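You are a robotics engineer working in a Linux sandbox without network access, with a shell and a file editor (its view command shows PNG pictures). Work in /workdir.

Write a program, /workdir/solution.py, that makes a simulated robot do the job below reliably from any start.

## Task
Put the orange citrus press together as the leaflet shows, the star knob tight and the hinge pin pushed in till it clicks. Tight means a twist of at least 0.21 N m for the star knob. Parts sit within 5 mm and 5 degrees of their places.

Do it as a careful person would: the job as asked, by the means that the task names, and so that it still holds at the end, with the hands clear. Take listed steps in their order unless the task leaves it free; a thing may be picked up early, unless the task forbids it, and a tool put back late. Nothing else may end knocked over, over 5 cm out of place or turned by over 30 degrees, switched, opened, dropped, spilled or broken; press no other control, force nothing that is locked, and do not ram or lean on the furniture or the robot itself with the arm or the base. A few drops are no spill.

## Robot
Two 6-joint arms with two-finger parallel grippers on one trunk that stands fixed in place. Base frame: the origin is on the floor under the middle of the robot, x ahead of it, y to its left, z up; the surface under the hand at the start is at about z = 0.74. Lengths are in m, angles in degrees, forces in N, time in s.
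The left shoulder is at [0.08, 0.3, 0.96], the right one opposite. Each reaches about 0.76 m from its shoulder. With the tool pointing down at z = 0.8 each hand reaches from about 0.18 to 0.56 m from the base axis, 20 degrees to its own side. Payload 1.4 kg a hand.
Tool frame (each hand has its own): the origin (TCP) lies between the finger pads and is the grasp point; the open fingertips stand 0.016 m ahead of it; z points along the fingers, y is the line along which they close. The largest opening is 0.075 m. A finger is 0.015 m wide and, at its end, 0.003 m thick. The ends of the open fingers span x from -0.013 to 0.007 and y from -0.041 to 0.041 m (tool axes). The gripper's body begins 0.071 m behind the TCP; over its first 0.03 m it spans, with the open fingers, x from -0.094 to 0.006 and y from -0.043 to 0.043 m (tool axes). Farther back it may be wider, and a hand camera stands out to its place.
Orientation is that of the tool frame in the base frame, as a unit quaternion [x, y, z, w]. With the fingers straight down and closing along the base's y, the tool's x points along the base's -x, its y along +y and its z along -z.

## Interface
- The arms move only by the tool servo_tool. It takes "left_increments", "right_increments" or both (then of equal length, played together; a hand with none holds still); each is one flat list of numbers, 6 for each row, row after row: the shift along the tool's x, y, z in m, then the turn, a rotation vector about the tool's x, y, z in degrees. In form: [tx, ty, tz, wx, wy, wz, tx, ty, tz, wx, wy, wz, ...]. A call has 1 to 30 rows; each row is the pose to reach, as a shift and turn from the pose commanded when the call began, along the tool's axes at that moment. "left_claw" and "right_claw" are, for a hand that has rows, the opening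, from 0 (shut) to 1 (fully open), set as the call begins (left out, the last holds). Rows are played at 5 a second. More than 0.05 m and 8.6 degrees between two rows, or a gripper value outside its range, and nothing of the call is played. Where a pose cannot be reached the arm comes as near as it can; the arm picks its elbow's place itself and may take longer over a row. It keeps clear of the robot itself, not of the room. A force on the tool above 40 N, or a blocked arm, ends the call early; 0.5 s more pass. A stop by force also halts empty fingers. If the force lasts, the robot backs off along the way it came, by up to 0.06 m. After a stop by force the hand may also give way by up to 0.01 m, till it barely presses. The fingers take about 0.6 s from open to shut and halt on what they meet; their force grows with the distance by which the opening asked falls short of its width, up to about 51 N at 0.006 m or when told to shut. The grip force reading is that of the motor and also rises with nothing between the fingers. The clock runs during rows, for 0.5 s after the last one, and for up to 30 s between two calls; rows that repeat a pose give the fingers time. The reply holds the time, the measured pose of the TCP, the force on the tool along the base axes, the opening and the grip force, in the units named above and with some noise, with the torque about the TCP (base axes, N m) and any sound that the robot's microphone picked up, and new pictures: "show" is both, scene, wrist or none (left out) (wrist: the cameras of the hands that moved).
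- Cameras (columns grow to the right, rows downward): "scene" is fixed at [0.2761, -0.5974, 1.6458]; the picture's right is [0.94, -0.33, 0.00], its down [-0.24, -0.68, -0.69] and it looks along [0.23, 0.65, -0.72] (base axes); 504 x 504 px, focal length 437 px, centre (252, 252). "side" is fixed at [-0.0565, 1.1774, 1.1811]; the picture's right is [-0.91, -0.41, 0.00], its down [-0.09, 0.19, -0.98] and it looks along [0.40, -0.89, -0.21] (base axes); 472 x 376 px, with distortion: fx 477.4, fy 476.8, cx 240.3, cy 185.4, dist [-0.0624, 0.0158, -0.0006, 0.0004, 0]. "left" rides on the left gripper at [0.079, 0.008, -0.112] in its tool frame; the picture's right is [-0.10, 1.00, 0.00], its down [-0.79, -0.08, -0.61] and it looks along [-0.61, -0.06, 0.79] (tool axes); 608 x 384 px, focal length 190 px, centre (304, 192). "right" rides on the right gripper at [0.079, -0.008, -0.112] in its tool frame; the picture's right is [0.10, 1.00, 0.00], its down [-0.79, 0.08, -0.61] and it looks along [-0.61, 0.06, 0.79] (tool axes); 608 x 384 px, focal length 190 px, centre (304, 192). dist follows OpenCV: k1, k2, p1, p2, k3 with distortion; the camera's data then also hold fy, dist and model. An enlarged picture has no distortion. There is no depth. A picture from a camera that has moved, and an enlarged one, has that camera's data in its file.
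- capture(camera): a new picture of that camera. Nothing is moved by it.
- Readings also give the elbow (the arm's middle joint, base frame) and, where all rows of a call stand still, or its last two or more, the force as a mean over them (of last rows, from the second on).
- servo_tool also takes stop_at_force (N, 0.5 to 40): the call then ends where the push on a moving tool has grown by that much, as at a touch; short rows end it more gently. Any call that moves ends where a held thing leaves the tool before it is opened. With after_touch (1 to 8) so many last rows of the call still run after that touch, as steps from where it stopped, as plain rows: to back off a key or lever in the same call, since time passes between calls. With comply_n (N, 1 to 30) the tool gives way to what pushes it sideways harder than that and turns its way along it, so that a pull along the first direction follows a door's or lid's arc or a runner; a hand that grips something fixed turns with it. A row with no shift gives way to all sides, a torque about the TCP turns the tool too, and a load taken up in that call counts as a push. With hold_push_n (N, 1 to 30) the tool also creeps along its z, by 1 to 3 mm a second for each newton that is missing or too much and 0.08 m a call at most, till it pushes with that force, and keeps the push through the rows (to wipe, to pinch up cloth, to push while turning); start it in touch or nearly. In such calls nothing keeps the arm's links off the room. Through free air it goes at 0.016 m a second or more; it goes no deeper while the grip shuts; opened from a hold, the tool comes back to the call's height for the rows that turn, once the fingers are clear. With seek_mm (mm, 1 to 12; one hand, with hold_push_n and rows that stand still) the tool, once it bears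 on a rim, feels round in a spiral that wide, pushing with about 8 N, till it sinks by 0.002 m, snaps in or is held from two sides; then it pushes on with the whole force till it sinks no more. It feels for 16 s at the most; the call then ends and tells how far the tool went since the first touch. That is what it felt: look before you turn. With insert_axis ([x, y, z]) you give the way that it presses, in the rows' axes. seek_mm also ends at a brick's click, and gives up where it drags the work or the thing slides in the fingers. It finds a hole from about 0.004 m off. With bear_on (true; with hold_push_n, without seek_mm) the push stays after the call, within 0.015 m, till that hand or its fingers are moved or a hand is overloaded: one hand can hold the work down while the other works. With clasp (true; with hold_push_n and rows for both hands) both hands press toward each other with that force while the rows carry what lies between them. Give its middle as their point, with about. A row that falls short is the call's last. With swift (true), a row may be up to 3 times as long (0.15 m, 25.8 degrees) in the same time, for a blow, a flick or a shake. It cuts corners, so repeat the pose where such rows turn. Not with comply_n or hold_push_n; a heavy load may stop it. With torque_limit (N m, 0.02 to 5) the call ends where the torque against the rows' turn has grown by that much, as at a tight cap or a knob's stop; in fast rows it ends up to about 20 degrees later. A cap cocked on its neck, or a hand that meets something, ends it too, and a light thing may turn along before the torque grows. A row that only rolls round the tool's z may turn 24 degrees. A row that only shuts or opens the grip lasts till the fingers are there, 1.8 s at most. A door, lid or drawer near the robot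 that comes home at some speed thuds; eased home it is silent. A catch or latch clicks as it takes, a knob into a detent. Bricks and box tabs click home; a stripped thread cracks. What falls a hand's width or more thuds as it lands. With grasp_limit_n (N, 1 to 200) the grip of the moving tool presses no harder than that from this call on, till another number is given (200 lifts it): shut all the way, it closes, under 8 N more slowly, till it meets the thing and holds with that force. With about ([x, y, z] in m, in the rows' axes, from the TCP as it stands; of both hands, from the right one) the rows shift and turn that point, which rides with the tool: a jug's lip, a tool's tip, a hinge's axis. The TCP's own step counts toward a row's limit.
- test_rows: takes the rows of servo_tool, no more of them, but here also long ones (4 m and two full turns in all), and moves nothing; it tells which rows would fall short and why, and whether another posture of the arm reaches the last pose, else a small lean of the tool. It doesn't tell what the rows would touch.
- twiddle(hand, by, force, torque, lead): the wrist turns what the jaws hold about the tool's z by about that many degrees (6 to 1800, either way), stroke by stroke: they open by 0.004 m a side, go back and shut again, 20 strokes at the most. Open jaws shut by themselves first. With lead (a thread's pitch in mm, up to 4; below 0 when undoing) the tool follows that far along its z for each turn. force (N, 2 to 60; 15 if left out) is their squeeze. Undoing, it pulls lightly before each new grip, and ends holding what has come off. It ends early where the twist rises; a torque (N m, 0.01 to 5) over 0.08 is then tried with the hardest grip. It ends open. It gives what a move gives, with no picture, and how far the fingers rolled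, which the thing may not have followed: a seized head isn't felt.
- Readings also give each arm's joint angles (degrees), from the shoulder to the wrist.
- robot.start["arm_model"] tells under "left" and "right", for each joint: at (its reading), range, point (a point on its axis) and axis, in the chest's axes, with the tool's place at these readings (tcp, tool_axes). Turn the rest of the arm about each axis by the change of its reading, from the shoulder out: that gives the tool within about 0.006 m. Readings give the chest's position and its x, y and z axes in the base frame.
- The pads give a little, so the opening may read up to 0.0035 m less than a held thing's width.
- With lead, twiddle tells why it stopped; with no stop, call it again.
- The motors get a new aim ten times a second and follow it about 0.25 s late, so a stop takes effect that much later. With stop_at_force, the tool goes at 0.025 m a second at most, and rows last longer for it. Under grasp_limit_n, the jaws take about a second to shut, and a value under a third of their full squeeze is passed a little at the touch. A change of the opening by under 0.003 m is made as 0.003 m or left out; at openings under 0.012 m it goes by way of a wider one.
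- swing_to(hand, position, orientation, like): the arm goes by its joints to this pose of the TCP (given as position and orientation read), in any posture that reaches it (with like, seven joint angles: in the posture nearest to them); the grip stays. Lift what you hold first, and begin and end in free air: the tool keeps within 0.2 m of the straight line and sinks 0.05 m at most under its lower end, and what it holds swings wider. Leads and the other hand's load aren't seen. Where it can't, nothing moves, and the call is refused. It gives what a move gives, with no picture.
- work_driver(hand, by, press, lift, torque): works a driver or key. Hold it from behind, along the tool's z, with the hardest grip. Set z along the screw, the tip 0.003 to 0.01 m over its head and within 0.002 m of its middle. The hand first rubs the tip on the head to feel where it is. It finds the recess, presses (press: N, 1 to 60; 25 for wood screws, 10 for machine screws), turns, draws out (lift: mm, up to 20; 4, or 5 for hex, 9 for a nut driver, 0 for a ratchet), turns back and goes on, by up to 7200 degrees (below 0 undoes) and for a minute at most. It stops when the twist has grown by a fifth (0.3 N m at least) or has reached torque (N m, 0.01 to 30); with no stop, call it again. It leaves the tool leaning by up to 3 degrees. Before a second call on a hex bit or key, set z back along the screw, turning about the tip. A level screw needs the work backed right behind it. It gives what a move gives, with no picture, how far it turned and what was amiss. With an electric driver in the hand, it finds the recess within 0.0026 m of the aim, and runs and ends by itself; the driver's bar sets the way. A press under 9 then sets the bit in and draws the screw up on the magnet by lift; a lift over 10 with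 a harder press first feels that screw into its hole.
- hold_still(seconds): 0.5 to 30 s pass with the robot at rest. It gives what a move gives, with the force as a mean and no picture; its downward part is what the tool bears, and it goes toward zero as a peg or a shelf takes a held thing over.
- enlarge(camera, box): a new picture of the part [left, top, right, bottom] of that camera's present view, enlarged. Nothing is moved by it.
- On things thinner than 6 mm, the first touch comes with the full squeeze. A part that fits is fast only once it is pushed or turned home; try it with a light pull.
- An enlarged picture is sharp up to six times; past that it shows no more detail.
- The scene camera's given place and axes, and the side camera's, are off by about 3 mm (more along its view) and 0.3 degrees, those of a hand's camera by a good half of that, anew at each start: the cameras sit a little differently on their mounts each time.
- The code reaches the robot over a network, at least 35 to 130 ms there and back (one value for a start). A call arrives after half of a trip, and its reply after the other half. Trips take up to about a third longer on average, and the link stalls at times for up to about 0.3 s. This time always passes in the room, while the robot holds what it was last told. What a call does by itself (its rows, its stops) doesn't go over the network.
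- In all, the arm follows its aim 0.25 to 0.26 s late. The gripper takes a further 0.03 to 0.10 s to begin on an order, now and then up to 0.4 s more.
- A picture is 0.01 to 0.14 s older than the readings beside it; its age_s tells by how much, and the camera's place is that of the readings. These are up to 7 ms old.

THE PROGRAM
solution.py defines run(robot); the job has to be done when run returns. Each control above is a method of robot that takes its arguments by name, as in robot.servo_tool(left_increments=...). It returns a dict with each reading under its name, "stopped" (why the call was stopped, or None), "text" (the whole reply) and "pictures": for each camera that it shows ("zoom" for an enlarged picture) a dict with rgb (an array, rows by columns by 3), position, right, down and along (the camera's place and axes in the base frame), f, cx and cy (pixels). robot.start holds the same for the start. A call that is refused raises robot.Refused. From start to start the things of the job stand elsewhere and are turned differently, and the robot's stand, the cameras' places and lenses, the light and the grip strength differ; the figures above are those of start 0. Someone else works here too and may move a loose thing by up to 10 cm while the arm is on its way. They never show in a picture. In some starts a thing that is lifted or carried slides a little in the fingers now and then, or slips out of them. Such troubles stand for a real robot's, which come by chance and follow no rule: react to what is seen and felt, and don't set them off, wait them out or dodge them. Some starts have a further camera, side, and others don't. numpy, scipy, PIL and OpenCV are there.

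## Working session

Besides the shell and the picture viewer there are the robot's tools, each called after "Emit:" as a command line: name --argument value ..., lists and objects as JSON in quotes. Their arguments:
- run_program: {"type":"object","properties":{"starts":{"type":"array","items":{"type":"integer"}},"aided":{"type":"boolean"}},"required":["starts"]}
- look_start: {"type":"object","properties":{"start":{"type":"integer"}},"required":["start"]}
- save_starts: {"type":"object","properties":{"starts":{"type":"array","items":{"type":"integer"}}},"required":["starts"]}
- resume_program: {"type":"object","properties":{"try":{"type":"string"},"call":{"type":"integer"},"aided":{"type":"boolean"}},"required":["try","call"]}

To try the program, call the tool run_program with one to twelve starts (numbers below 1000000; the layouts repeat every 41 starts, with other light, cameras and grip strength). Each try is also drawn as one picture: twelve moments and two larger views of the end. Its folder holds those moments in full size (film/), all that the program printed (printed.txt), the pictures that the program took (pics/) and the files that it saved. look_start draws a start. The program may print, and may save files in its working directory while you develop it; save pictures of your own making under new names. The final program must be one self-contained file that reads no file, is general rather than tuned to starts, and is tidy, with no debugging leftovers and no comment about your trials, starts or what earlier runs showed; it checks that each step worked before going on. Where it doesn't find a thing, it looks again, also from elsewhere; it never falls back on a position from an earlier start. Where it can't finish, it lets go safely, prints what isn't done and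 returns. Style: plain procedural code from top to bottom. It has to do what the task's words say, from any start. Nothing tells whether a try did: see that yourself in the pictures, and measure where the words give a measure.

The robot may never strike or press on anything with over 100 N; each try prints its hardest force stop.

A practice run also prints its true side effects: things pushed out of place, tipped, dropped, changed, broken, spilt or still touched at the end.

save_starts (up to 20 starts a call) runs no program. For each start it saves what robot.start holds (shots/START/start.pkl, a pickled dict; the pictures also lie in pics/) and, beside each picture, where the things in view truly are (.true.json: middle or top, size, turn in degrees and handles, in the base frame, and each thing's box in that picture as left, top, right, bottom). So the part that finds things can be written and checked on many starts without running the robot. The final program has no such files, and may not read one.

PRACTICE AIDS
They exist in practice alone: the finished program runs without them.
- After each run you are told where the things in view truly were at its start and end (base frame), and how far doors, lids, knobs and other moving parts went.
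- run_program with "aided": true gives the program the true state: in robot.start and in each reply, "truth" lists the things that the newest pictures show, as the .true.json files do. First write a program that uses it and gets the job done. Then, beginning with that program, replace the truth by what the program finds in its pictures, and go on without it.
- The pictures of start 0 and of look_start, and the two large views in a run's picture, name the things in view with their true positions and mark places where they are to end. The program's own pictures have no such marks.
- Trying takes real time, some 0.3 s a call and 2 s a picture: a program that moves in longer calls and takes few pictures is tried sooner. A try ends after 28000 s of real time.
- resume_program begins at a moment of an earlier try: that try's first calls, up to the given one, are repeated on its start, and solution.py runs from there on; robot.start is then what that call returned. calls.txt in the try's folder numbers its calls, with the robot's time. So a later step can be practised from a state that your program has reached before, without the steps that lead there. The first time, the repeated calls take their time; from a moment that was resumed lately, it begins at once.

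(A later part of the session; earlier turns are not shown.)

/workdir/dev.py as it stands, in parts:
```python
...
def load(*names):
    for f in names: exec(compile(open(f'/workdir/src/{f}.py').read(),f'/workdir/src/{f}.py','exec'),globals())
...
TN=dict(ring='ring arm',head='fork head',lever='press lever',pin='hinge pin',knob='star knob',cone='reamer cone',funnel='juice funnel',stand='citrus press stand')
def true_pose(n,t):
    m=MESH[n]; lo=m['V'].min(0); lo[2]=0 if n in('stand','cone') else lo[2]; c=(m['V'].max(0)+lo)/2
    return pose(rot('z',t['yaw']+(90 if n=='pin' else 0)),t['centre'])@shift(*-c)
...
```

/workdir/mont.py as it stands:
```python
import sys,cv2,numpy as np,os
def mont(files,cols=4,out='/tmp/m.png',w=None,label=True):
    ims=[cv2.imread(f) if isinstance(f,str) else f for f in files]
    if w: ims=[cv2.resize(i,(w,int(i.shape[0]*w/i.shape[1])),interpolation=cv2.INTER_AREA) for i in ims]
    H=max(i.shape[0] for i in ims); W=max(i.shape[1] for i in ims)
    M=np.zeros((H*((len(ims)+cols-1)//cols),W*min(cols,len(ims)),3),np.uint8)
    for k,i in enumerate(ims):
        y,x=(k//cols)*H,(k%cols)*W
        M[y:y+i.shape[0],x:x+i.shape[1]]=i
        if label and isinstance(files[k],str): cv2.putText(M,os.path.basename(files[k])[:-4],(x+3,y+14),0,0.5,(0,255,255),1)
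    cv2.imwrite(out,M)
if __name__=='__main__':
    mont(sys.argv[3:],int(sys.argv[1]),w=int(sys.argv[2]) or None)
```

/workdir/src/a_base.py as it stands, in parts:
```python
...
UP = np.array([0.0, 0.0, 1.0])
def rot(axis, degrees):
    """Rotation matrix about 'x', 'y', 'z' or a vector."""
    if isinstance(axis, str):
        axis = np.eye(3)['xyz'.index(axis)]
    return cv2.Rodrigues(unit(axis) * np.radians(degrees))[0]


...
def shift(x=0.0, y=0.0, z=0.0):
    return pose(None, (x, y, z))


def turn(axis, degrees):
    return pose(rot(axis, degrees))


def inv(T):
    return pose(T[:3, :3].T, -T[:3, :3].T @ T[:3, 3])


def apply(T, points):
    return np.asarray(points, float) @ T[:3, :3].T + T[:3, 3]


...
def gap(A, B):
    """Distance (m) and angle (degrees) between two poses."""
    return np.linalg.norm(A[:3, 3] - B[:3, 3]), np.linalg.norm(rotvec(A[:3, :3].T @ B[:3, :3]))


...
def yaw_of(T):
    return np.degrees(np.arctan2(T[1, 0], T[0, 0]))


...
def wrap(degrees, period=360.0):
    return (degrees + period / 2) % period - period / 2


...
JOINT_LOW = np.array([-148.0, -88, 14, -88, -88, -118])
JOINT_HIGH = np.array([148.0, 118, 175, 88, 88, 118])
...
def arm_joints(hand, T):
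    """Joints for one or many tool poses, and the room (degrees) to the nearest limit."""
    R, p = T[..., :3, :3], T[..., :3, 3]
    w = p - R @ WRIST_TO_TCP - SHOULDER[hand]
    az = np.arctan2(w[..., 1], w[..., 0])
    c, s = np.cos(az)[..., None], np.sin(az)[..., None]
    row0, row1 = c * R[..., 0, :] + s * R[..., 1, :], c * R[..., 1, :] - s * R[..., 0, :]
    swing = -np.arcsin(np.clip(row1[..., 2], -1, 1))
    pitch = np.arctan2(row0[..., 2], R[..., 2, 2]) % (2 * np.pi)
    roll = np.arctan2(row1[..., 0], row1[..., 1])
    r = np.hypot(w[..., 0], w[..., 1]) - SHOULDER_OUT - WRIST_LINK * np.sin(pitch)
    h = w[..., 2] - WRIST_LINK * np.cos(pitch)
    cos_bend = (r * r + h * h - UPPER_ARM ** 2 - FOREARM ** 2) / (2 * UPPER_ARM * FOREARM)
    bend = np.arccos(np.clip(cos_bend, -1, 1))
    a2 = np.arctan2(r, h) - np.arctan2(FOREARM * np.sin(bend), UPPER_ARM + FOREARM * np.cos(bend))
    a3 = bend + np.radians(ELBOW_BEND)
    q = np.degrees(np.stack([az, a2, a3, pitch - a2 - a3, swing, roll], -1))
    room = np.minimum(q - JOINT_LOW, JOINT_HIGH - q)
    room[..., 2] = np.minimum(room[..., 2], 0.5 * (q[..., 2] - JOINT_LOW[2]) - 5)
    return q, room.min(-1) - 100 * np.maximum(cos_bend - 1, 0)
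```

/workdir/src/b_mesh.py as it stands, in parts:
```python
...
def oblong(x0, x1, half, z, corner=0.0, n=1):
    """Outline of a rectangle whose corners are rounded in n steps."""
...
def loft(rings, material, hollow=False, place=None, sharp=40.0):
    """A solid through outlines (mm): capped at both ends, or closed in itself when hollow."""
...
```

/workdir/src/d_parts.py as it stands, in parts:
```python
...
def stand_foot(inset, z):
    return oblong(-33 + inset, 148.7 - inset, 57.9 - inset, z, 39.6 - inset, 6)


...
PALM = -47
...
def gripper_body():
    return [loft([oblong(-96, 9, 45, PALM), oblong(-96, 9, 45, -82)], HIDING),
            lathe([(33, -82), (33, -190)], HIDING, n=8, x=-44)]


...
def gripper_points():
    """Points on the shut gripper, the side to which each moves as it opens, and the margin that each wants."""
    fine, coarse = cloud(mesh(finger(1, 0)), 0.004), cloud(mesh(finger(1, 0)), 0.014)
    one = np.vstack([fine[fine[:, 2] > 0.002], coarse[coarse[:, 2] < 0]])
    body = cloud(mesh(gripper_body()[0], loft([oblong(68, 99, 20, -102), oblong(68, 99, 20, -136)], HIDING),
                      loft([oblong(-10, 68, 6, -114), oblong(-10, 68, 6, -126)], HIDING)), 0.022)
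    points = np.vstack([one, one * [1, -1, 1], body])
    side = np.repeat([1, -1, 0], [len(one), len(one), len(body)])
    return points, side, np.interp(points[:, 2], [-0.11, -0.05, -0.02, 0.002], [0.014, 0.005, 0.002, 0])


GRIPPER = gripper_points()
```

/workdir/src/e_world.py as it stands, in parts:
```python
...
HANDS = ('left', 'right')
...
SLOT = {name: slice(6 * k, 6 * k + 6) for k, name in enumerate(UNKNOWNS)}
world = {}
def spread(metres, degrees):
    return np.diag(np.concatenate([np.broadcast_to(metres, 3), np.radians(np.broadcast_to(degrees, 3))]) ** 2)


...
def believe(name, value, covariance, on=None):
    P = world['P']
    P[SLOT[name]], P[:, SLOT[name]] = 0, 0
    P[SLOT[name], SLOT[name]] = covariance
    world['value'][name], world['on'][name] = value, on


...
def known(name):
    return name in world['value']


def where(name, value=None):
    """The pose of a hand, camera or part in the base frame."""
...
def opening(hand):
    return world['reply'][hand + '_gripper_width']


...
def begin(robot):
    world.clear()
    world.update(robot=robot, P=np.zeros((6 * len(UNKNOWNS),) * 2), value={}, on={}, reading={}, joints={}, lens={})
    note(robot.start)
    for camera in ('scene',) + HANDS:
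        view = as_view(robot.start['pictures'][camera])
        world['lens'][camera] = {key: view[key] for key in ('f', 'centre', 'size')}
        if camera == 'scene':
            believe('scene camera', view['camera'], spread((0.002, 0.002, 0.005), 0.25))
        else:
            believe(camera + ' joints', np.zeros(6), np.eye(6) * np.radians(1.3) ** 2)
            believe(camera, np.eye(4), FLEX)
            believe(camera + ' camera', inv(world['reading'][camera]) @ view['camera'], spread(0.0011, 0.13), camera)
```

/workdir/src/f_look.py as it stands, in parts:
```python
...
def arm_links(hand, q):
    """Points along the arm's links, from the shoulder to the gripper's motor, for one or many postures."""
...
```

```bash
cd /workdir; cat > src/h_plan.py <<'E'


# ---------------------------------------------------------------- room to move

TRUNK_FRONT, TRUNK_TOP = 0.162, 0.867


def obstacles(*without):
    """The surfaces of all parts that are neither held nor named."""
    points = [apply(where(name), SURFACE[name]) for name in PARTS
              if known(name) and name not in without and world['on'][name] not in HANDS]
    return cKDTree(np.vstack(points + [[0, 0, 0]]))


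def over_board(points, margin=0.0):
    if not known('board'):
        return np.ones(np.shape(points)[:-1], bool)
    local = apply(inv(where('board')), points)
    return (np.abs(local[..., :2]) < MESH['board']['V'].max(0)[:2] + margin).all(-1)


def floor_at(points):
    return np.where(over_board(points), BOARD_TOP, TABLE)


def fixed_gaps(P):
    """How far points are from the table, the board and the robot's trunk."""
    trunk = np.hypot(np.maximum(P[..., 0] - TRUNK_FRONT, 0), np.maximum(P[..., 2] - TRUNK_TOP, 0))
    posts = np.hypot(np.hypot(P[..., 0] - 0.06, np.abs(P[..., 1]) - 0.3), np.maximum(P[..., 2] - 1.0, 0)) - 0.065
    return np.minimum(P[..., 2] - np.where(over_board(P, 0.004), BOARD_TOP, TABLE), np.minimum(trunk, posts))


def carried(tools, local):
    return local @ tools[:, :3, :3].transpose(0, 2, 1) + tools[:, None, :3, 3]


def gripper_at(tools, width):
    points, side, margin = GRIPPER
    across = np.reshape(width, (-1, 1, 1)) / 2 * side[:, None] * tools[:, None, :3, 1]
    return carried(tools, points) + across, margin


def gaps(hand, tools, width, tree, load=None, far=0.02):
    """For each tool pose, the least gap (up to far) between the arm, with its load, and anything else."""
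    def least(P, margin):
        near = tree.query(P, distance_upper_bound=far + np.max(margin))[0]
        return (np.minimum(near, fixed_gaps(P)) - margin).min(1)

    motor = carried(tools, np.array([(-0.044, 0, -0.1), (-0.044, 0, -0.14)]))
    links = np.concatenate([arm_links(hand, arm_joints(hand, tools)[0])[:, 4:], motor], 1)
    found = np.minimum(least(*gripper_at(tools, width)), least(links, 0.048))
    if load is not None:
        found = np.minimum(found, least(carried(tools, load), 0.001))
    return np.minimum(found, far)


def room(hand, tools):
    """Degrees left to the nearest joint limit, allowing for the joints' errors."""
    q = arm_joints(hand, tools)[0]
    return np.minimum(arm_joints(hand, tools)[1], joint_room(q - np.degrees(world['value'][hand + ' joints'])))


def moved(tools, by):
    tools = np.array(tools)
    tools[..., :3, 3] += by
    return tools


# ---------------------------------------------------------------- grasps

def pinch(point, width, leans, depths=(2, 5, 8), about=('z', 0), fitting=(), middle=-3.0, cost=0.0):
    """Grasps across a point of a part (mm), closing along its y turned by about, leaning by each of leans.

    A positive lean lowers the hand's camera. The leans in fitting are those at which the part may be fitted."""
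    grasps = []
    for lean in leans:
        for depth in depths:
            x = middle + 5 * np.sin(np.radians(lean))
            T = shift(*np.array(point) / 1000) @ turn(*about) @ turn('y', 180 - lean) @ shift(-x / 1000, 0, -depth / 1000)
            grasps.append(dict(T=T, width=width / 1000, fits=lean in fitting,
                               cost=cost + 0.06 * depth + 0.5 * (wrap(lean, 180) / 60) ** 2))
    return grasps


def grasps_of(name):
    """The grasps of a part in which the open fingers are clear of it."""
    every, some, flipped = range(-180, 180, 15), range(-60, 61, 10), ('z', 180)
    if name == 'stand':
        grasps = [g for k in range(4) for g in pinch((0, 0, 183), 19.6, range(-30, 51, 10), (2,), ('z', 90 * k),
                                                     range(-30, 51), cost=0.4 * (1 - k % 2))]
    elif name == 'ring':
        grasps = (pinch((29, 0, 21.5), 13.6, (0,), (8,), fitting=(0,)) + pinch((30, 0, 21.5), 13.6, (4,), (8,), fitting=(4,))
                  + pinch((-2, 0, 20), 33, every, (2, 8)) + pinch((-2, 0, 20), 33, every, (2, 8), flipped))
        for a in range(-135, 136, 45):
            for side in (90, -90):
                grasps += pinch(rot('z', a) @ [45.2, 0, 7] + [85, 0, 0], 8.2, every, (10,), ('z', a + side), cost=0.3)
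    elif name == 'funnel':
        leans = range(-80, 81, 10)
        grasps = [g for about in (('z', 0), flipped) for g in pinch((0, 46, 43.5), 2, leans, (9, 11), about, leans)]
        grasps += pinch((0, 0, 4.5), 31.2, range(90, 271, 15), (6, 10), cost=0.3)
    elif name == 'cone':
        grasps = pinch((0, 0, 10.5), 49, range(-45, 46, 5), (8, 10), fitting=range(-30, 46))
        for about in (('z', 0), flipped):
            grasps += [dict(g, T=turn('x', 90) @ g['T']) for g in pinch((0, 1.5, 37), 1.5, some, (11,), about, cost=0.5)]
    elif name == 'head':
        grasps = (pinch((-1, 0, 21), 33, range(-180, 180, 10), (2, 6), fitting=(0, 10, 20, 30))
                  + pinch((-1, 0, 21), 33, every, (2, 6), flipped))
        for side in (90, -90):
            grasps += pinch((-1, 0, 18), 36, every, (2, 6), ('x', side), cost=0.2)
    elif name == 'knob':
        grasps = (pinch((0, 0, 15), 29, (0,), (4,), fitting=(0,), middle=0.0, cost=-0.2) + pinch((0, 0, 15), 29, every, (4, 8))
                  + pinch((0, 0, 15), 31.8, every, (4, 8), ('z', 30), cost=0.3))
    elif name == 'lever':
        grasps = pinch((75, 0, 0), 11.2, range(-90, 91, 10), (4,), fitting=(0, 10, 20))
        for about in (('z', 0), flipped):
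            grasps += pinch((108, 0, 0), 11.2, every, (4,), about, cost=0.2)
        for a in range(0, 360, 15):
            grasps += pinch((144, 0, 0), 21, range(-45, 46, 15), (4, 8), ('x', a), cost=0.6)
        grasps += [dict(g, T=shift(0.144) @ turn('z', 180) @ shift(-0.144) @ g['T']) for g in grasps[-336:]]
    else:
        grasps = (pinch((-14, 0, 0), 22, range(-60, 61, 10), (8.5,), flipped, (-10, 0))
                  + pinch((-11, 0, 0), 22, range(-90, 91, 10), (8.5,)))
    tools, widths = np.array([g['T'] for g in grasps]), np.array([open_for(g) for g in grasps])
    tree, clear = cKDTree(SURFACE[name]), np.ones(len(grasps), bool)
    for width in (widths, widths - 0.012):
        P, margin = gripper_at(tools, width)
        clear &= (tree.query(P, distance_upper_bound=0.02)[0] - margin).min(1) > 0.0017
    return [g for g, ok in zip(grasps, clear) if ok]


def open_for(grasp):
    return min(grasp['width'] + 0.02, 0.075)


def stand_off(name):
    """From a grasp to where the hand waits before it and goes after it."""
    return shift(-0.04, 0, -0.005) if name == 'stand' else shift(0, 0, -0.03 if name == 'knob' else -0.045)


# ---------------------------------------------------------------- which hand takes a part, how, and where to

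# How a part can lie: turned from upright about its x and then its y. The usual ways come first.
RESTS = dict(stand=[(0, 0)], board=[(0, 0)], ring=[(0, 0), (180, 11.6)], funnel=[(0, 0), (0, 41), (180, 0)],
             cone=[(0, 0), (0, 132)], head=[(0, 0), (90, 0), (-90, 0), (0, -90), (180, 0)],
             knob=[(0, 0), (90, 0), (180, 0), (65, 0)],
             lever=[(0, 0), (0, 34), (112, 0), (-112, 0)], pin=[(0, 0), (0, 14), (0, -90)])
LIFT = 0.03


def rest_pose(name, rest):
    """A part lying in that way, with its middle over the origin and its lowest point at z = 0."""
    T = turn('y', rest[1]) @ turn('x', rest[0])
    V = apply(T, MESH[name]['V'])
    middle = (V.min(0) + V.max(0)) / 2
    return shift(-middle[0], -middle[1], 0 if rest == (0, 0) and name in ('stand', 'cone') else -V[:, 2].min()) @ T


def hold_costs(hand, name, poses, grasps, tree, entry=None):
    """For each pose of a part and each grasp: its cost (inf if it can't be done) and the best symmetric turn."""
    G, width = np.array([g['T'] for g in grasps]), np.array([open_for(g) for g in grasps])
    tools = poses[:, None, None] @ SYMMETRY[name][None, None] @ G[None, :, None]
    along = LIFT * UP if entry is None else entry
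    stages = np.stack([tools, tools @ stand_off(name), moved(tools, along / 2), moved(tools, along)])
    spare = room(hand, stages).min(0)
    tips = stages[0] @ np.array([[0.007, -0.013], [0, 0], [0.016, 0.016], [1, 1]])
    ok = (spare > 1.5) & (tips[..., 2, :].min(-1) > TABLE)
    if entry is not None:
        ok &= np.array([g['fits'] for g in grasps])[:, None]
        width = width - 0.008
    cost = np.where(ok, 2 * np.exp(-spare / 5) + np.exp(-spare / 30), np.inf)
    # Of a round part's many turns, only the handiest few are checked for collisions.
    cost[cost > np.sort(cost, -1)[..., min(5, cost.shape[-1] - 1), None]] = np.inf
    k = np.nonzero(np.isfinite(cost))
    for stage in stages[:2] if entry is None else stages:
        gap_left = gaps(hand, stage[k], width[k[1]], tree, far=0.008) if len(k[0]) else np.zeros(0)
        cost[k] += np.where(gap_left > 0.0009, 0.5 * (1 - gap_left / 0.008) ** 2, np.inf)
        k = np.nonzero(np.isfinite(cost))
    return cost.min(-1) + [g['cost'] for g in grasps], cost.argmin(-1)


def free_spots(name, tree, rests, count):
    """Poses on the board where a part could be put down for another grasp."""
    dice = np.random.default_rng(len(world['tried']))
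    board = where('board') if known('board') else shift(0.45, -0.08, TABLE)
    spots = []
    for _ in range(40 * count):
        at = apply(board, [*dice.uniform(-1, 1, 2) * (0.125, 0.155), 0])
        T = shift(*at[:2], BOARD_TOP) @ turn('z', dice.uniform(0, 360)) @ rest_pose(name, rests[len(spots) % len(rests)])
        P = apply(T, SHELL[name])
        feet = P[P[:, 2] < BOARD_TOP + 0.008]
        if over_board(feet, -0.004).all() and tree.query(P, distance_upper_bound=0.02)[0].min() > 0.012:
            spots.append(T)
            if len(spots) == count:
                break
    return np.array(spots).reshape(-1, 4, 4)


def choose_carry(name):
    """The first carry of the cheapest way to a part's place: hand, grasp, tool pose, and the spot to put it down
    (None if it goes straight to its place). None if there is no way."""
    grasps, tree = grasps_of(name), obstacles(name)
    here, goal = where(name)[None], (where('stand') @ PLACE[name])[None]
    entry = where('stand')[:3, :3] @ ENTRY[name]

    def costs(poses, entry=None):
        found = [hold_costs(hand, name, poses, grasps, tree, entry) for hand in HANDS]
        return np.hstack([f[0] for f in found]), np.hstack([f[1] for f in found])

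    (first, turns), last = costs(here), costs(goal, entry)[0]
    for tried_name, tried_hand, T in world['tried']:
        if tried_name == name:
            like = [np.exp(-gap(T, g['T'])[1] / 20 - gap(T, g['T'])[0] / 0.03) for g in grasps]
            first[0].reshape(2, -1)[HANDS.index(tried_hand)] += 0.7 * np.array(like)
    total, spots = (first + last)[0], [None] * first.shape[1]
    for rests, count in ((RESTS[name][:1], 50), (RESTS[name][:3], 90)):
        if total.min() < 5 or (count > 50 and np.isfinite(total.min())):
            break
        between = free_spots(name, tree, rests, count)
        if not len(between):
            continue
        there = costs(between)[0]
        onward = (there + last).min(1)
        onward = np.minimum(onward, np.array([((there + row).min(1) + onward).min() for row in there]) + 2.5)
        ways = first + there + onward[:, None] + 2
        better = ways.min(0) < total
        spots = [between[ways[:, k].argmin()] if better[k] else spots[k] for k in range(len(total))]
        total = np.minimum(total, ways.min(0))
    k = total.argmin()
    world['cost'] = total[k]
    if not np.isfinite(total[k]):
        return None
    world['value'][name] = world['value'][name] @ SYMMETRY[name][turns[0, k]]
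    world['P'][SLOT[name]] = np.kron(np.eye(2), SYMMETRY[name][turns[0, k]][:3, :3].T) @ world['P'][SLOT[name]]
    world['P'][:, SLOT[name]] = world['P'][:, SLOT[name]] @ np.kron(np.eye(2), SYMMETRY[name][turns[0, k]][:3, :3])
    return HANDS[k // len(grasps)], grasps[k % len(grasps)], spots[k]


def handiest(hand, name, T, entry):
    """Of the poses that look like T, the one to which the hand best brings the part that it holds."""
    poses = T @ SYMMETRY[name]
    tools = poses @ inv(world['value'][name])
    tree, worth = obstacles(), np.inf
    for stage in (tools, moved(tools, entry), tools @ stand_off(name)):
        clear = gaps(hand, stage, opening(hand) + 0.01, tree, far=0.012)
        worth = np.minimum(worth, np.minimum(room(hand, stage), 30) - 3000 * (0.012 - clear))
    return poses[worth.argmax()]


# ---------------------------------------------------------------- the stand's own place

STAND_MIDDLE = 0.058


def stand_spot(yaw):
    """The stand at that yaw, beside the board and as near to the robot as the board is."""
    board = where('board')
    foot = apply(turn('z', yaw), stand_foot(0, 0) / 1000)
    front = np.clip(apply(board, [-0.15, 0.09, 0])[0], 0.295, 0.34)
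    foot = foot + [front - 0.033 - foot[:, 0].min(), 0, 0]
    wide = np.ptp(foot[:, 1])
    short = 0.18 + np.clip((0.2 - wide) / 2, 0.01, 0.04) - apply(inv(board), foot)[:, 1].min()
    return shift(foot[0, 0] - (rot('z', yaw) @ stand_foot(0, 0)[0])[0] / 1000, short / board[1, 1], TABLE) @ turn('z', yaw)


def stand_path(A, B, by, n=13):
    """Upright poses from A to B, turning by that many degrees about the middle of the base."""
    a, b = apply(A, [STAND_MIDDLE, 0, 0]), apply(B, [STAND_MIDDLE, 0, 0])
    return np.array([shift(*(a + s * (b - a))) @ turn('z', yaw_of(A) + s * by) @ shift(-STAND_MIDDLE)
                     for s in np.linspace(0, 1, n)])


def stand_carries(A, B, grasps):
    """The cheapest carry of the stand from A to B by the left hand: cost, grasp and turn."""
    G = np.array([g['T'] for g in grasps])
    ends = room('left', np.array([A, B])[:, None] @ G @ stand_off('stand')).min(0)
    best = (np.inf, None, 0)
    short = wrap(yaw_of(B) - yaw_of(A))
    for by in (short, short - np.copysign(360, short)):
        tools = moved(stand_path(A, B, by)[:, None] @ G, STAND_LIFT * UP)
        roll = arm_joints('left', tools)[0][..., 5]
        spare = np.minimum(room('left', tools).min(0), ends) - 1000 * (np.abs(np.diff(roll, axis=0)).max(0) > 90)
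        cost = np.where(spare > 2.5, 2 * np.exp(-np.maximum(spare, 0) / 5) + [g['cost'] for g in grasps], np.inf)
        if cost.min() + abs(by) / 200 < best[0]:
            best = (cost.min() + abs(by) / 200, grasps[cost.argmin()], by)
    return best


STAND_LIFT = 0.022


def choose_stand_carry():
    """The first carry of the cheapest way to the stand's place: grasp, the pose it ends at, and its turn."""
    grasps, here, goal = grasps_of('stand'), where('stand'), stand_spot(0)
    cost, grasp, by = stand_carries(here, goal, grasps)
    best = (cost, grasp, goal, by)
    for yaw in range(-165, 181, 15):
        spot = stand_spot(yaw)
        cost, grasp, by = stand_carries(here, spot, grasps)
        cost += 1.5 + 2 * np.sin(np.radians(yaw)) ** 2 + min(stand_carries(spot, goal, grasps)[0], 10 + abs(yaw) / 10)
        if cost < best[0]:
            best = (cost, grasp, spot, by)
    world['cost'] = best[0]
    return best[1:] if np.isfinite(best[0]) else None
E
python3 - <<'E'
s=open('/workdir/src/a_base.py').read()
s=s.replace("""    room = np.minimum(q - JOINT_LOW, JOINT_HIGH - q)
    room[..., 2] = np.minimum(room[..., 2], 0.5 * (q[..., 2] - JOINT_LOW[2]) - 5)
    return q, room.min(-1) - 100 * np.maximum(cos_bend - 1, 0)
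""","""    return q, joint_room(q) - 100 * np.maximum(cos_bend - 1, 0)


def joint_room(q):
    \"\"\"Degrees to the nearest joint limit; a nearly straight elbow counts as one.\"\"\"
    return np.minimum(np.minimum(q - JOINT_LOW, JOINT_HIGH - q).min(-1), 0.5 * (q[..., 2] - JOINT_LOW[2]) - 5)
""")
open('/workdir/src/a_base.py','w').write(s)
s=open('/workdir/src/e_world.py').read()
s=s.replace("reading={}, joints={}, lens={})","reading={}, joints={}, lens={},\n                 tried=[])")
open('/workdir/src/e_world.py','w').write(s)
E
cat > tplan.py <<'E'
from dev import *
import dev
load('e_world','f_look','h_plan'); from dev import *
Tr=pickle.load(open('truth.pkl','rb'))
class R: pass
def setup(s):
    r=R(); r.start=pickle.load(open(f'shots/{s}/start.pkl','rb')); begin(r)
    for n in PARTS:
        T=true_pose(n,Tr[s][TN[n]])
        fl=BOARD_TOP if n!='stand' else TABLE
        c=Tr[s][TN[n]]['centre']
        believe(n,shift(c[0],c[1],fl)@turn('z',yaw_of(T))@rest_pose(n,(0,0)),spread(.001,1))
    b=[t for k,t in Tr[s].items() if 'size' in t and abs(max(t['size'])-.36)<.01]
    if not b: return False
    y=wrap(b[0]['yaw'],90)
    believe('board',shift(*b[0]['centre'][:2],TABLE)@turn('z',y),spread(.001,1)); return True
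def lean(g): return int(round(np.degrees(np.arccos(-g['T'][2,2]))))
if __name__=='__main__':
  for n in PARTS: g=grasps_of(n); print(n,len(g),sum(x['fits'] for x in g))
  for s in map(int,sys.argv[1:]):
    if not setup(s): continue
    out=[]; t=time.time()
    for k in range(4):
        c=choose_stand_carry()
        if c is None: out.append('stand NONE'); break
        out.append(f"st({yaw_of(where('stand')):.0f}>{yaw_of(c[1]):.0f} l{lean(c[0])} {world['cost']:.1f})")
        world['value']['stand']=c[1]
        if abs(yaw_of(c[1]))<1: break
    out.append(str(where('stand')[:2,3]))
    for n in PARTS[1:]:
        for k in range(4):
            c=choose_carry(n)
            if c is None: out.append(n+' NONE'); break
            out.append(f"{n}({c[0][0]} l{lean(c[1])} {world['cost']:.1f})")
            if c[2] is None: break
            world['value'][n]=c[2]
        believe(n,PLACE[n],spread(.001,1),'stand')
    print(s,' '.join(out),'%.0fs'%(time.time()-t),flush=True)
E
python3 tplan.py 2 4 6 8 10 12 14 2>&1 | tail -20
```

```text
stand 36 36
ring 120 2
funnel 4 4
cone 29 3
head 193 8
knob 97 1
lever 470 3
pin 32 2
2 st(-177>0 l10 1.1) [0.295 0.265] ring(r l15 6.0) ring(l l0 2.8) funnel(r l0 6.5) funnel(l l10 2.1) cone(l l5 2.8) head(l l10 4.0) head(l l10 1.1) knob(l l0 2.8) lever(l l15 5.6) lever(l l20 1.2) pin(l l0 7.0) pin(l l0 2.9) 8s
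4 st(21>0 l30 0.4) [0.339 0.087] ring NONE funnel(r l0 7.6) funnel(l l10 2.5) cone(r l0 7.8) cone(l l5 3.5) head(r l15 4.7) head(l l30 1.1) knob(r l0 5.5) knob(l l0 2.5) lever(r l60 7.1) lever(l l20 2.3) pin NONE 13s
6 st(-174>0 l20 1.5) [0.299 0.233] ring(l l0 2.9) funnel(r l10 6.3) funnel(l l10 2.1) cone(r l0 6.4) cone(l l5 2.4) head(l l20 4.4) head(l l20 1.1) knob(l l0 2.2) lever(l l50 5.3) lever(l l20 1.2) pin(l l0 7.2) pin(l l0 2.9) 8s
8 st(-1>0 l0 0.2) [0.314 0.292] ring(l l0 2.9) funnel(r l10 6.0) funnel(l l10 2.1) cone(l l5 2.8) head(l l10 4.0) head(l l20 1.0) knob(l l0 1.8) lever(r l45 5.6) lever(l l20 1.3) pin(l l0 7.1) pin(l l0 2.9) 7s
10 st(-175>180 l30 3.3) st(180>0 l0 1.1) [0.295 0.191] ring(l l0 3.1) funnel(r l0 6.6) funnel(l l10 2.2) cone(r l0 6.4) cone(l l5 2.3) head(l l10 4.2) head(l l20 1.1) knob(r l0 4.8) knob(l l0 1.8) lever(l l40 5.2) lever(l l20 1.3) pin(l l0 4.8) 11s
12 st(-93>0 l10 0.7) [0.34  0.243] ring(l l0 4.0) funnel NONE cone(r l0 6.9) cone(l l0 2.7) head(l l20 4.9) head(l l30 1.1) knob(l l0 2.2) lever(r l61 5.9) lever(l l20 1.7) pin(l l0 7.6) pin(l l0 3.1) 8s
14 st(157>0 l0 1.0) [0.295 0.186] ring(l l0 2.8) funnel(r l10 5.9) funnel(l l10 2.0) cone(r l0 6.2) cone(l l5 2.2) head(l l20 1.2) knob(r l15 5.5) knob(l l0 1.7) lever(l l20 1.5) pin NONE 10s
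```

```bash
cd /workdir; python3 - <<'E'
s=open('/workdir/src/h_plan.py').read()
s=s.replace('''def grasps_of(name):''','''def straddle(frame, width, leans, low, top, fitting=(), cost=0.0):
    """Grasps of a wall that runs along a frame's x: the fingers reach down to low (mm), centred below its top."""
    grasps = []
    for lean in leans:
        P = GRIPPER[0][GRIPPER[1] == 1] @ rot('y', 180 - lean).T
        rise = low / 1000 - P[:, 2].min()
        x = P[P[:, 2] + rise < top / 1000, 0]
        grasps.append(dict(T=frame @ shift(-(x.min() + x.max()) / 2, 0, rise) @ turn('y', 180 - lean),
                           width=width / 1000, fits=lean in fitting, cost=cost + 0.4 + 0.5 * (lean / 60) ** 2))
    return grasps


def grasps_of(name):''')
s=s.replace("""        for a in range(-135, 136, 45):
            for side in (90, -90):
                grasps += pinch(rot('z', a) @ [45.2, 0, 7] + [85, 0, 0], 8.2, every, (10,), ('z', a + side), cost=0.3)
""","""        for a in range(-135, 136, 45):
            for side in (90, -90):
                wall = shift(0.085) @ turn('z', a) @ shift(0.044) @ turn('z', side)
                grasps += straddle(wall, 11, some, 2.5, 11.6, cost=0.3)
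""")
s=s.replace("""        leans = range(-80, 81, 10)
        grasps = [g for about in (('z', 0), flipped) for g in pinch((0, 46, 43.5), 2, leans, (9, 11), about, leans)]
""","""        leans = range(-40, 71, 5)
        grasps = [g for side in (0.0445, -0.0445) for g in straddle(shift(0, side), 5, leans, 38, 50, leans)]
""")
s=s.replace("""        grasps = pinch((0, 0, 10.5), 49, range(-45, 46, 5), (8, 10), fitting=range(-30, 46))
""","""        grasps = straddle(np.eye(4), 49, range(-45, 61, 5), 4.8, 14, range(-30, 51))
""")
s=s.replace("""        grasps = (pinch((-14, 0, 0), 22, range(-60, 61, 10), (8.5,), flipped, (-10, 0))
                  + pinch((-11, 0, 0), 22, range(-90, 91, 10), (8.5,)))""","""        grasps = (pinch((-14, 0, 0), 22, some, (8.5, 10.5), flipped, (-10, 0))
                  + pinch((-11, 0, 0), 22, range(-90, 91, 10), (8.5, 10.5)))""")
s=s.replace("for width in (widths, widths - 0.012):","for width in (widths, widths - 0.008):")
s=s.replace("np.clip((0.2 - wide) / 2, 0.01, 0.04)","np.clip((0.2 - wide) / 2, 0.01, 0.036)")
open('/workdir/src/h_plan.py','w').write(s)
s=open('/workdir/src/d_parts.py').read()
s=s.replace("loft([oblong(-96, 9, 45, PALM), oblong(-96, 9, 45, -82)], HIDING)","loft([oblong(-95, 7, 44, PALM), oblong(-95, 7, 44, -82)], HIDING)")
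s=s.replace("[-0.11, -0.05, -0.02, 0.002], [0.014, 0.005, 0.002, 0]","[-0.11, -0.08, -0.02, 0.002], [0.012, 0.003, 0.0015, 0]")
open('/workdir/src/d_parts.py','w').write(s)
E
python3 tplan.py 1 3 4 5 7 9 11 12 13 14 15 16 17 18 19 20 2>&1 | tail -24
```

```text
stand 36 36
ring 184 2
funnel 36 36
cone 46 17
head 216 8
knob 97 1
lever 482 3
pin 64 4
1 st(-7>0 l10 0.2) [0.31  0.184] ring(l l4 2.6) funnel(r l45 2.1) cone(l l35 2.1) head(r l30 4.5) head(l l10 1.3) knob(l l0 2.7) lever(l l50 5.6) lever(l l20 1.3) pin(l l0 6.8) pin(l l10 2.5) 6s
3 st(40>0 l20 0.4) [0.34  0.084] ring NONE funnel(r l40 2.0) cone(r l30 1.9) head(r l15 5.1) head(r l30 1.8) knob(r l0 5.8) knob(l l0 2.7) lever(r l61 7.9) lever(l l20 2.9) pin(r l0 6.9) pin(l l10 2.8) 12s
4 st(21>0 l30 0.4) [0.339 0.083] ring NONE funnel(r l35 2.0) cone(r l30 1.9) head(r l15 4.7) head(l l30 1.1) knob(r l0 5.5) knob(l l0 2.5) lever(r l60 7.1) lever(l l20 2.3) pin(l l10 4.4) 12s
5 st(98>0 l10 0.6) [0.295 0.229] ring(l l4 2.1) funnel(r l45 2.2) cone(l l25 1.7) head(l l10 1.2) knob(l l15 5.4) knob(l l0 1.7) lever(l l0 2.8) pin(l l10 6.9) pin(l l10 2.5) 8s
7 st(-147>0 l0 1.1) [0.295 0.188] ring(l l4 2.3) funnel(r l40 2.0) cone(l l35 2.0) head(r l15 4.0) head(l l20 1.0) knob(l l0 2.2) lever(l l20 1.9) pin(l l10 6.9) pin(l l10 2.5) 4s
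9 st(14>0 l10 0.2) [0.295 0.103] ring(l l4 2.6) funnel(r l30 1.7) cone(r l25 2.1) head(l l20 1.1) knob(r l15 5.6) knob(l l0 2.0) lever(r l15 4.9) lever(l l20 1.4) pin(r l10 7.0) pin(l l0 2.7) 11s
11 st(-94>0 l20 0.9) [0.34  0.236] ring(l l4 2.7) funnel(r l55 2.5) cone(l l40 2.4) head(l l10 4.5) head(l l30 1.1) knob(r l0 5.1) knob(l l0 1.9) lever(r l60 5.6) lever(l l20 1.3) pin(l l0 7.0) pin(l l10 2.6) 9s
12 st(-93>0 l10 0.7) [0.34  0.239] ring(l l4 2.9) funnel(r l55 2.5) cone(l l40 2.4) head(l l10 4.8) head(l l30 1.1) knob(l l0 2.2) lever(r l61 5.9) lever(l l20 1.7) pin(l l0 7.0) pin(l l10 2.7) 6s
13 st(-17>0 l0 0.3) [0.295 0.156] ring(l l4 2.8) funnel(r l40 2.0) cone(r l40 2.0) head(r l15 4.3) head(l l10 1.2) knob(r l0 4.8) knob(l l0 1.9) lever(l l50 5.5) lever(l l20 1.4) pin(r l0 6.7) pin(l l10 2.6) 10s
14 st(157>0 l0 1.0) [0.295 0.182] ring(l l4 2.2) funnel(r l40 2.0) cone(l l30 1.8) head(l l10 1.1) knob(r l15 5.5) knob(l l0 1.7) lever(l l20 1.5) pin(l l10 7.0) pin(l l10 2.5) 8s
16 st(-161>-15 l30 3.1) st(-15>0 l0 0.2) [0.314 0.183] ring(r l30 6.0) ring(l l4 2.5) funnel(r l45 2.1) cone(r l40 2.2) head(r l30 4.5) head(l l10 1.3) knob(l l0 2.1) lever(r l60 6.4) lever(l l20 1.4) pin(l l0 6.9) pin(l l10 2.5) 8s
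17 st(166>0 l20 1.2) [0.295 0.306] ring(l l4 2.1) funnel(l l50 2.5) cone(l l25 1.7) head(l l0 1.5) knob(l l0 2.3) lever(l l20 1.4) pin(l l10 7.0) pin(l l0 2.8) 3s
18 st(106>0 l20 0.7) [0.295 0.173] ring(l l4 2.5) funnel(r l35 1.9) cone(l l40 2.1) head(r l15 4.3) head(l l20 1.0) knob(l l0 2.0) lever(l l50 5.5) lever(l l20 1.3) pin(l l10 4.3) 5s
19 st(28>0 l10 0.3) [0.295 0.276] ring(l l4 2.2) funnel(r l55 2.5) cone(l l30 1.8) head(l l10 4.0) head(l l20 1.0) knob(r l0 5.2) knob(l l0 1.8) lever(l l20 2.9) pin(l l0 6.9) pin(l l0 2.8) 7s
20 st(-87>0 l10 0.8) [0.34  0.203] ring(l l30 7.9) ring(l l4 4.1) funnel(r l50 2.4) cone(l l45 2.3) head(l l10 4.7) head(l l30 1.1) knob(r l0 5.3) knob(l l0 2.0) lever(l l47 6.2) lever(l l20 1.4) pin(l l0 7.3) pin(l l10 2.7) 9s
```

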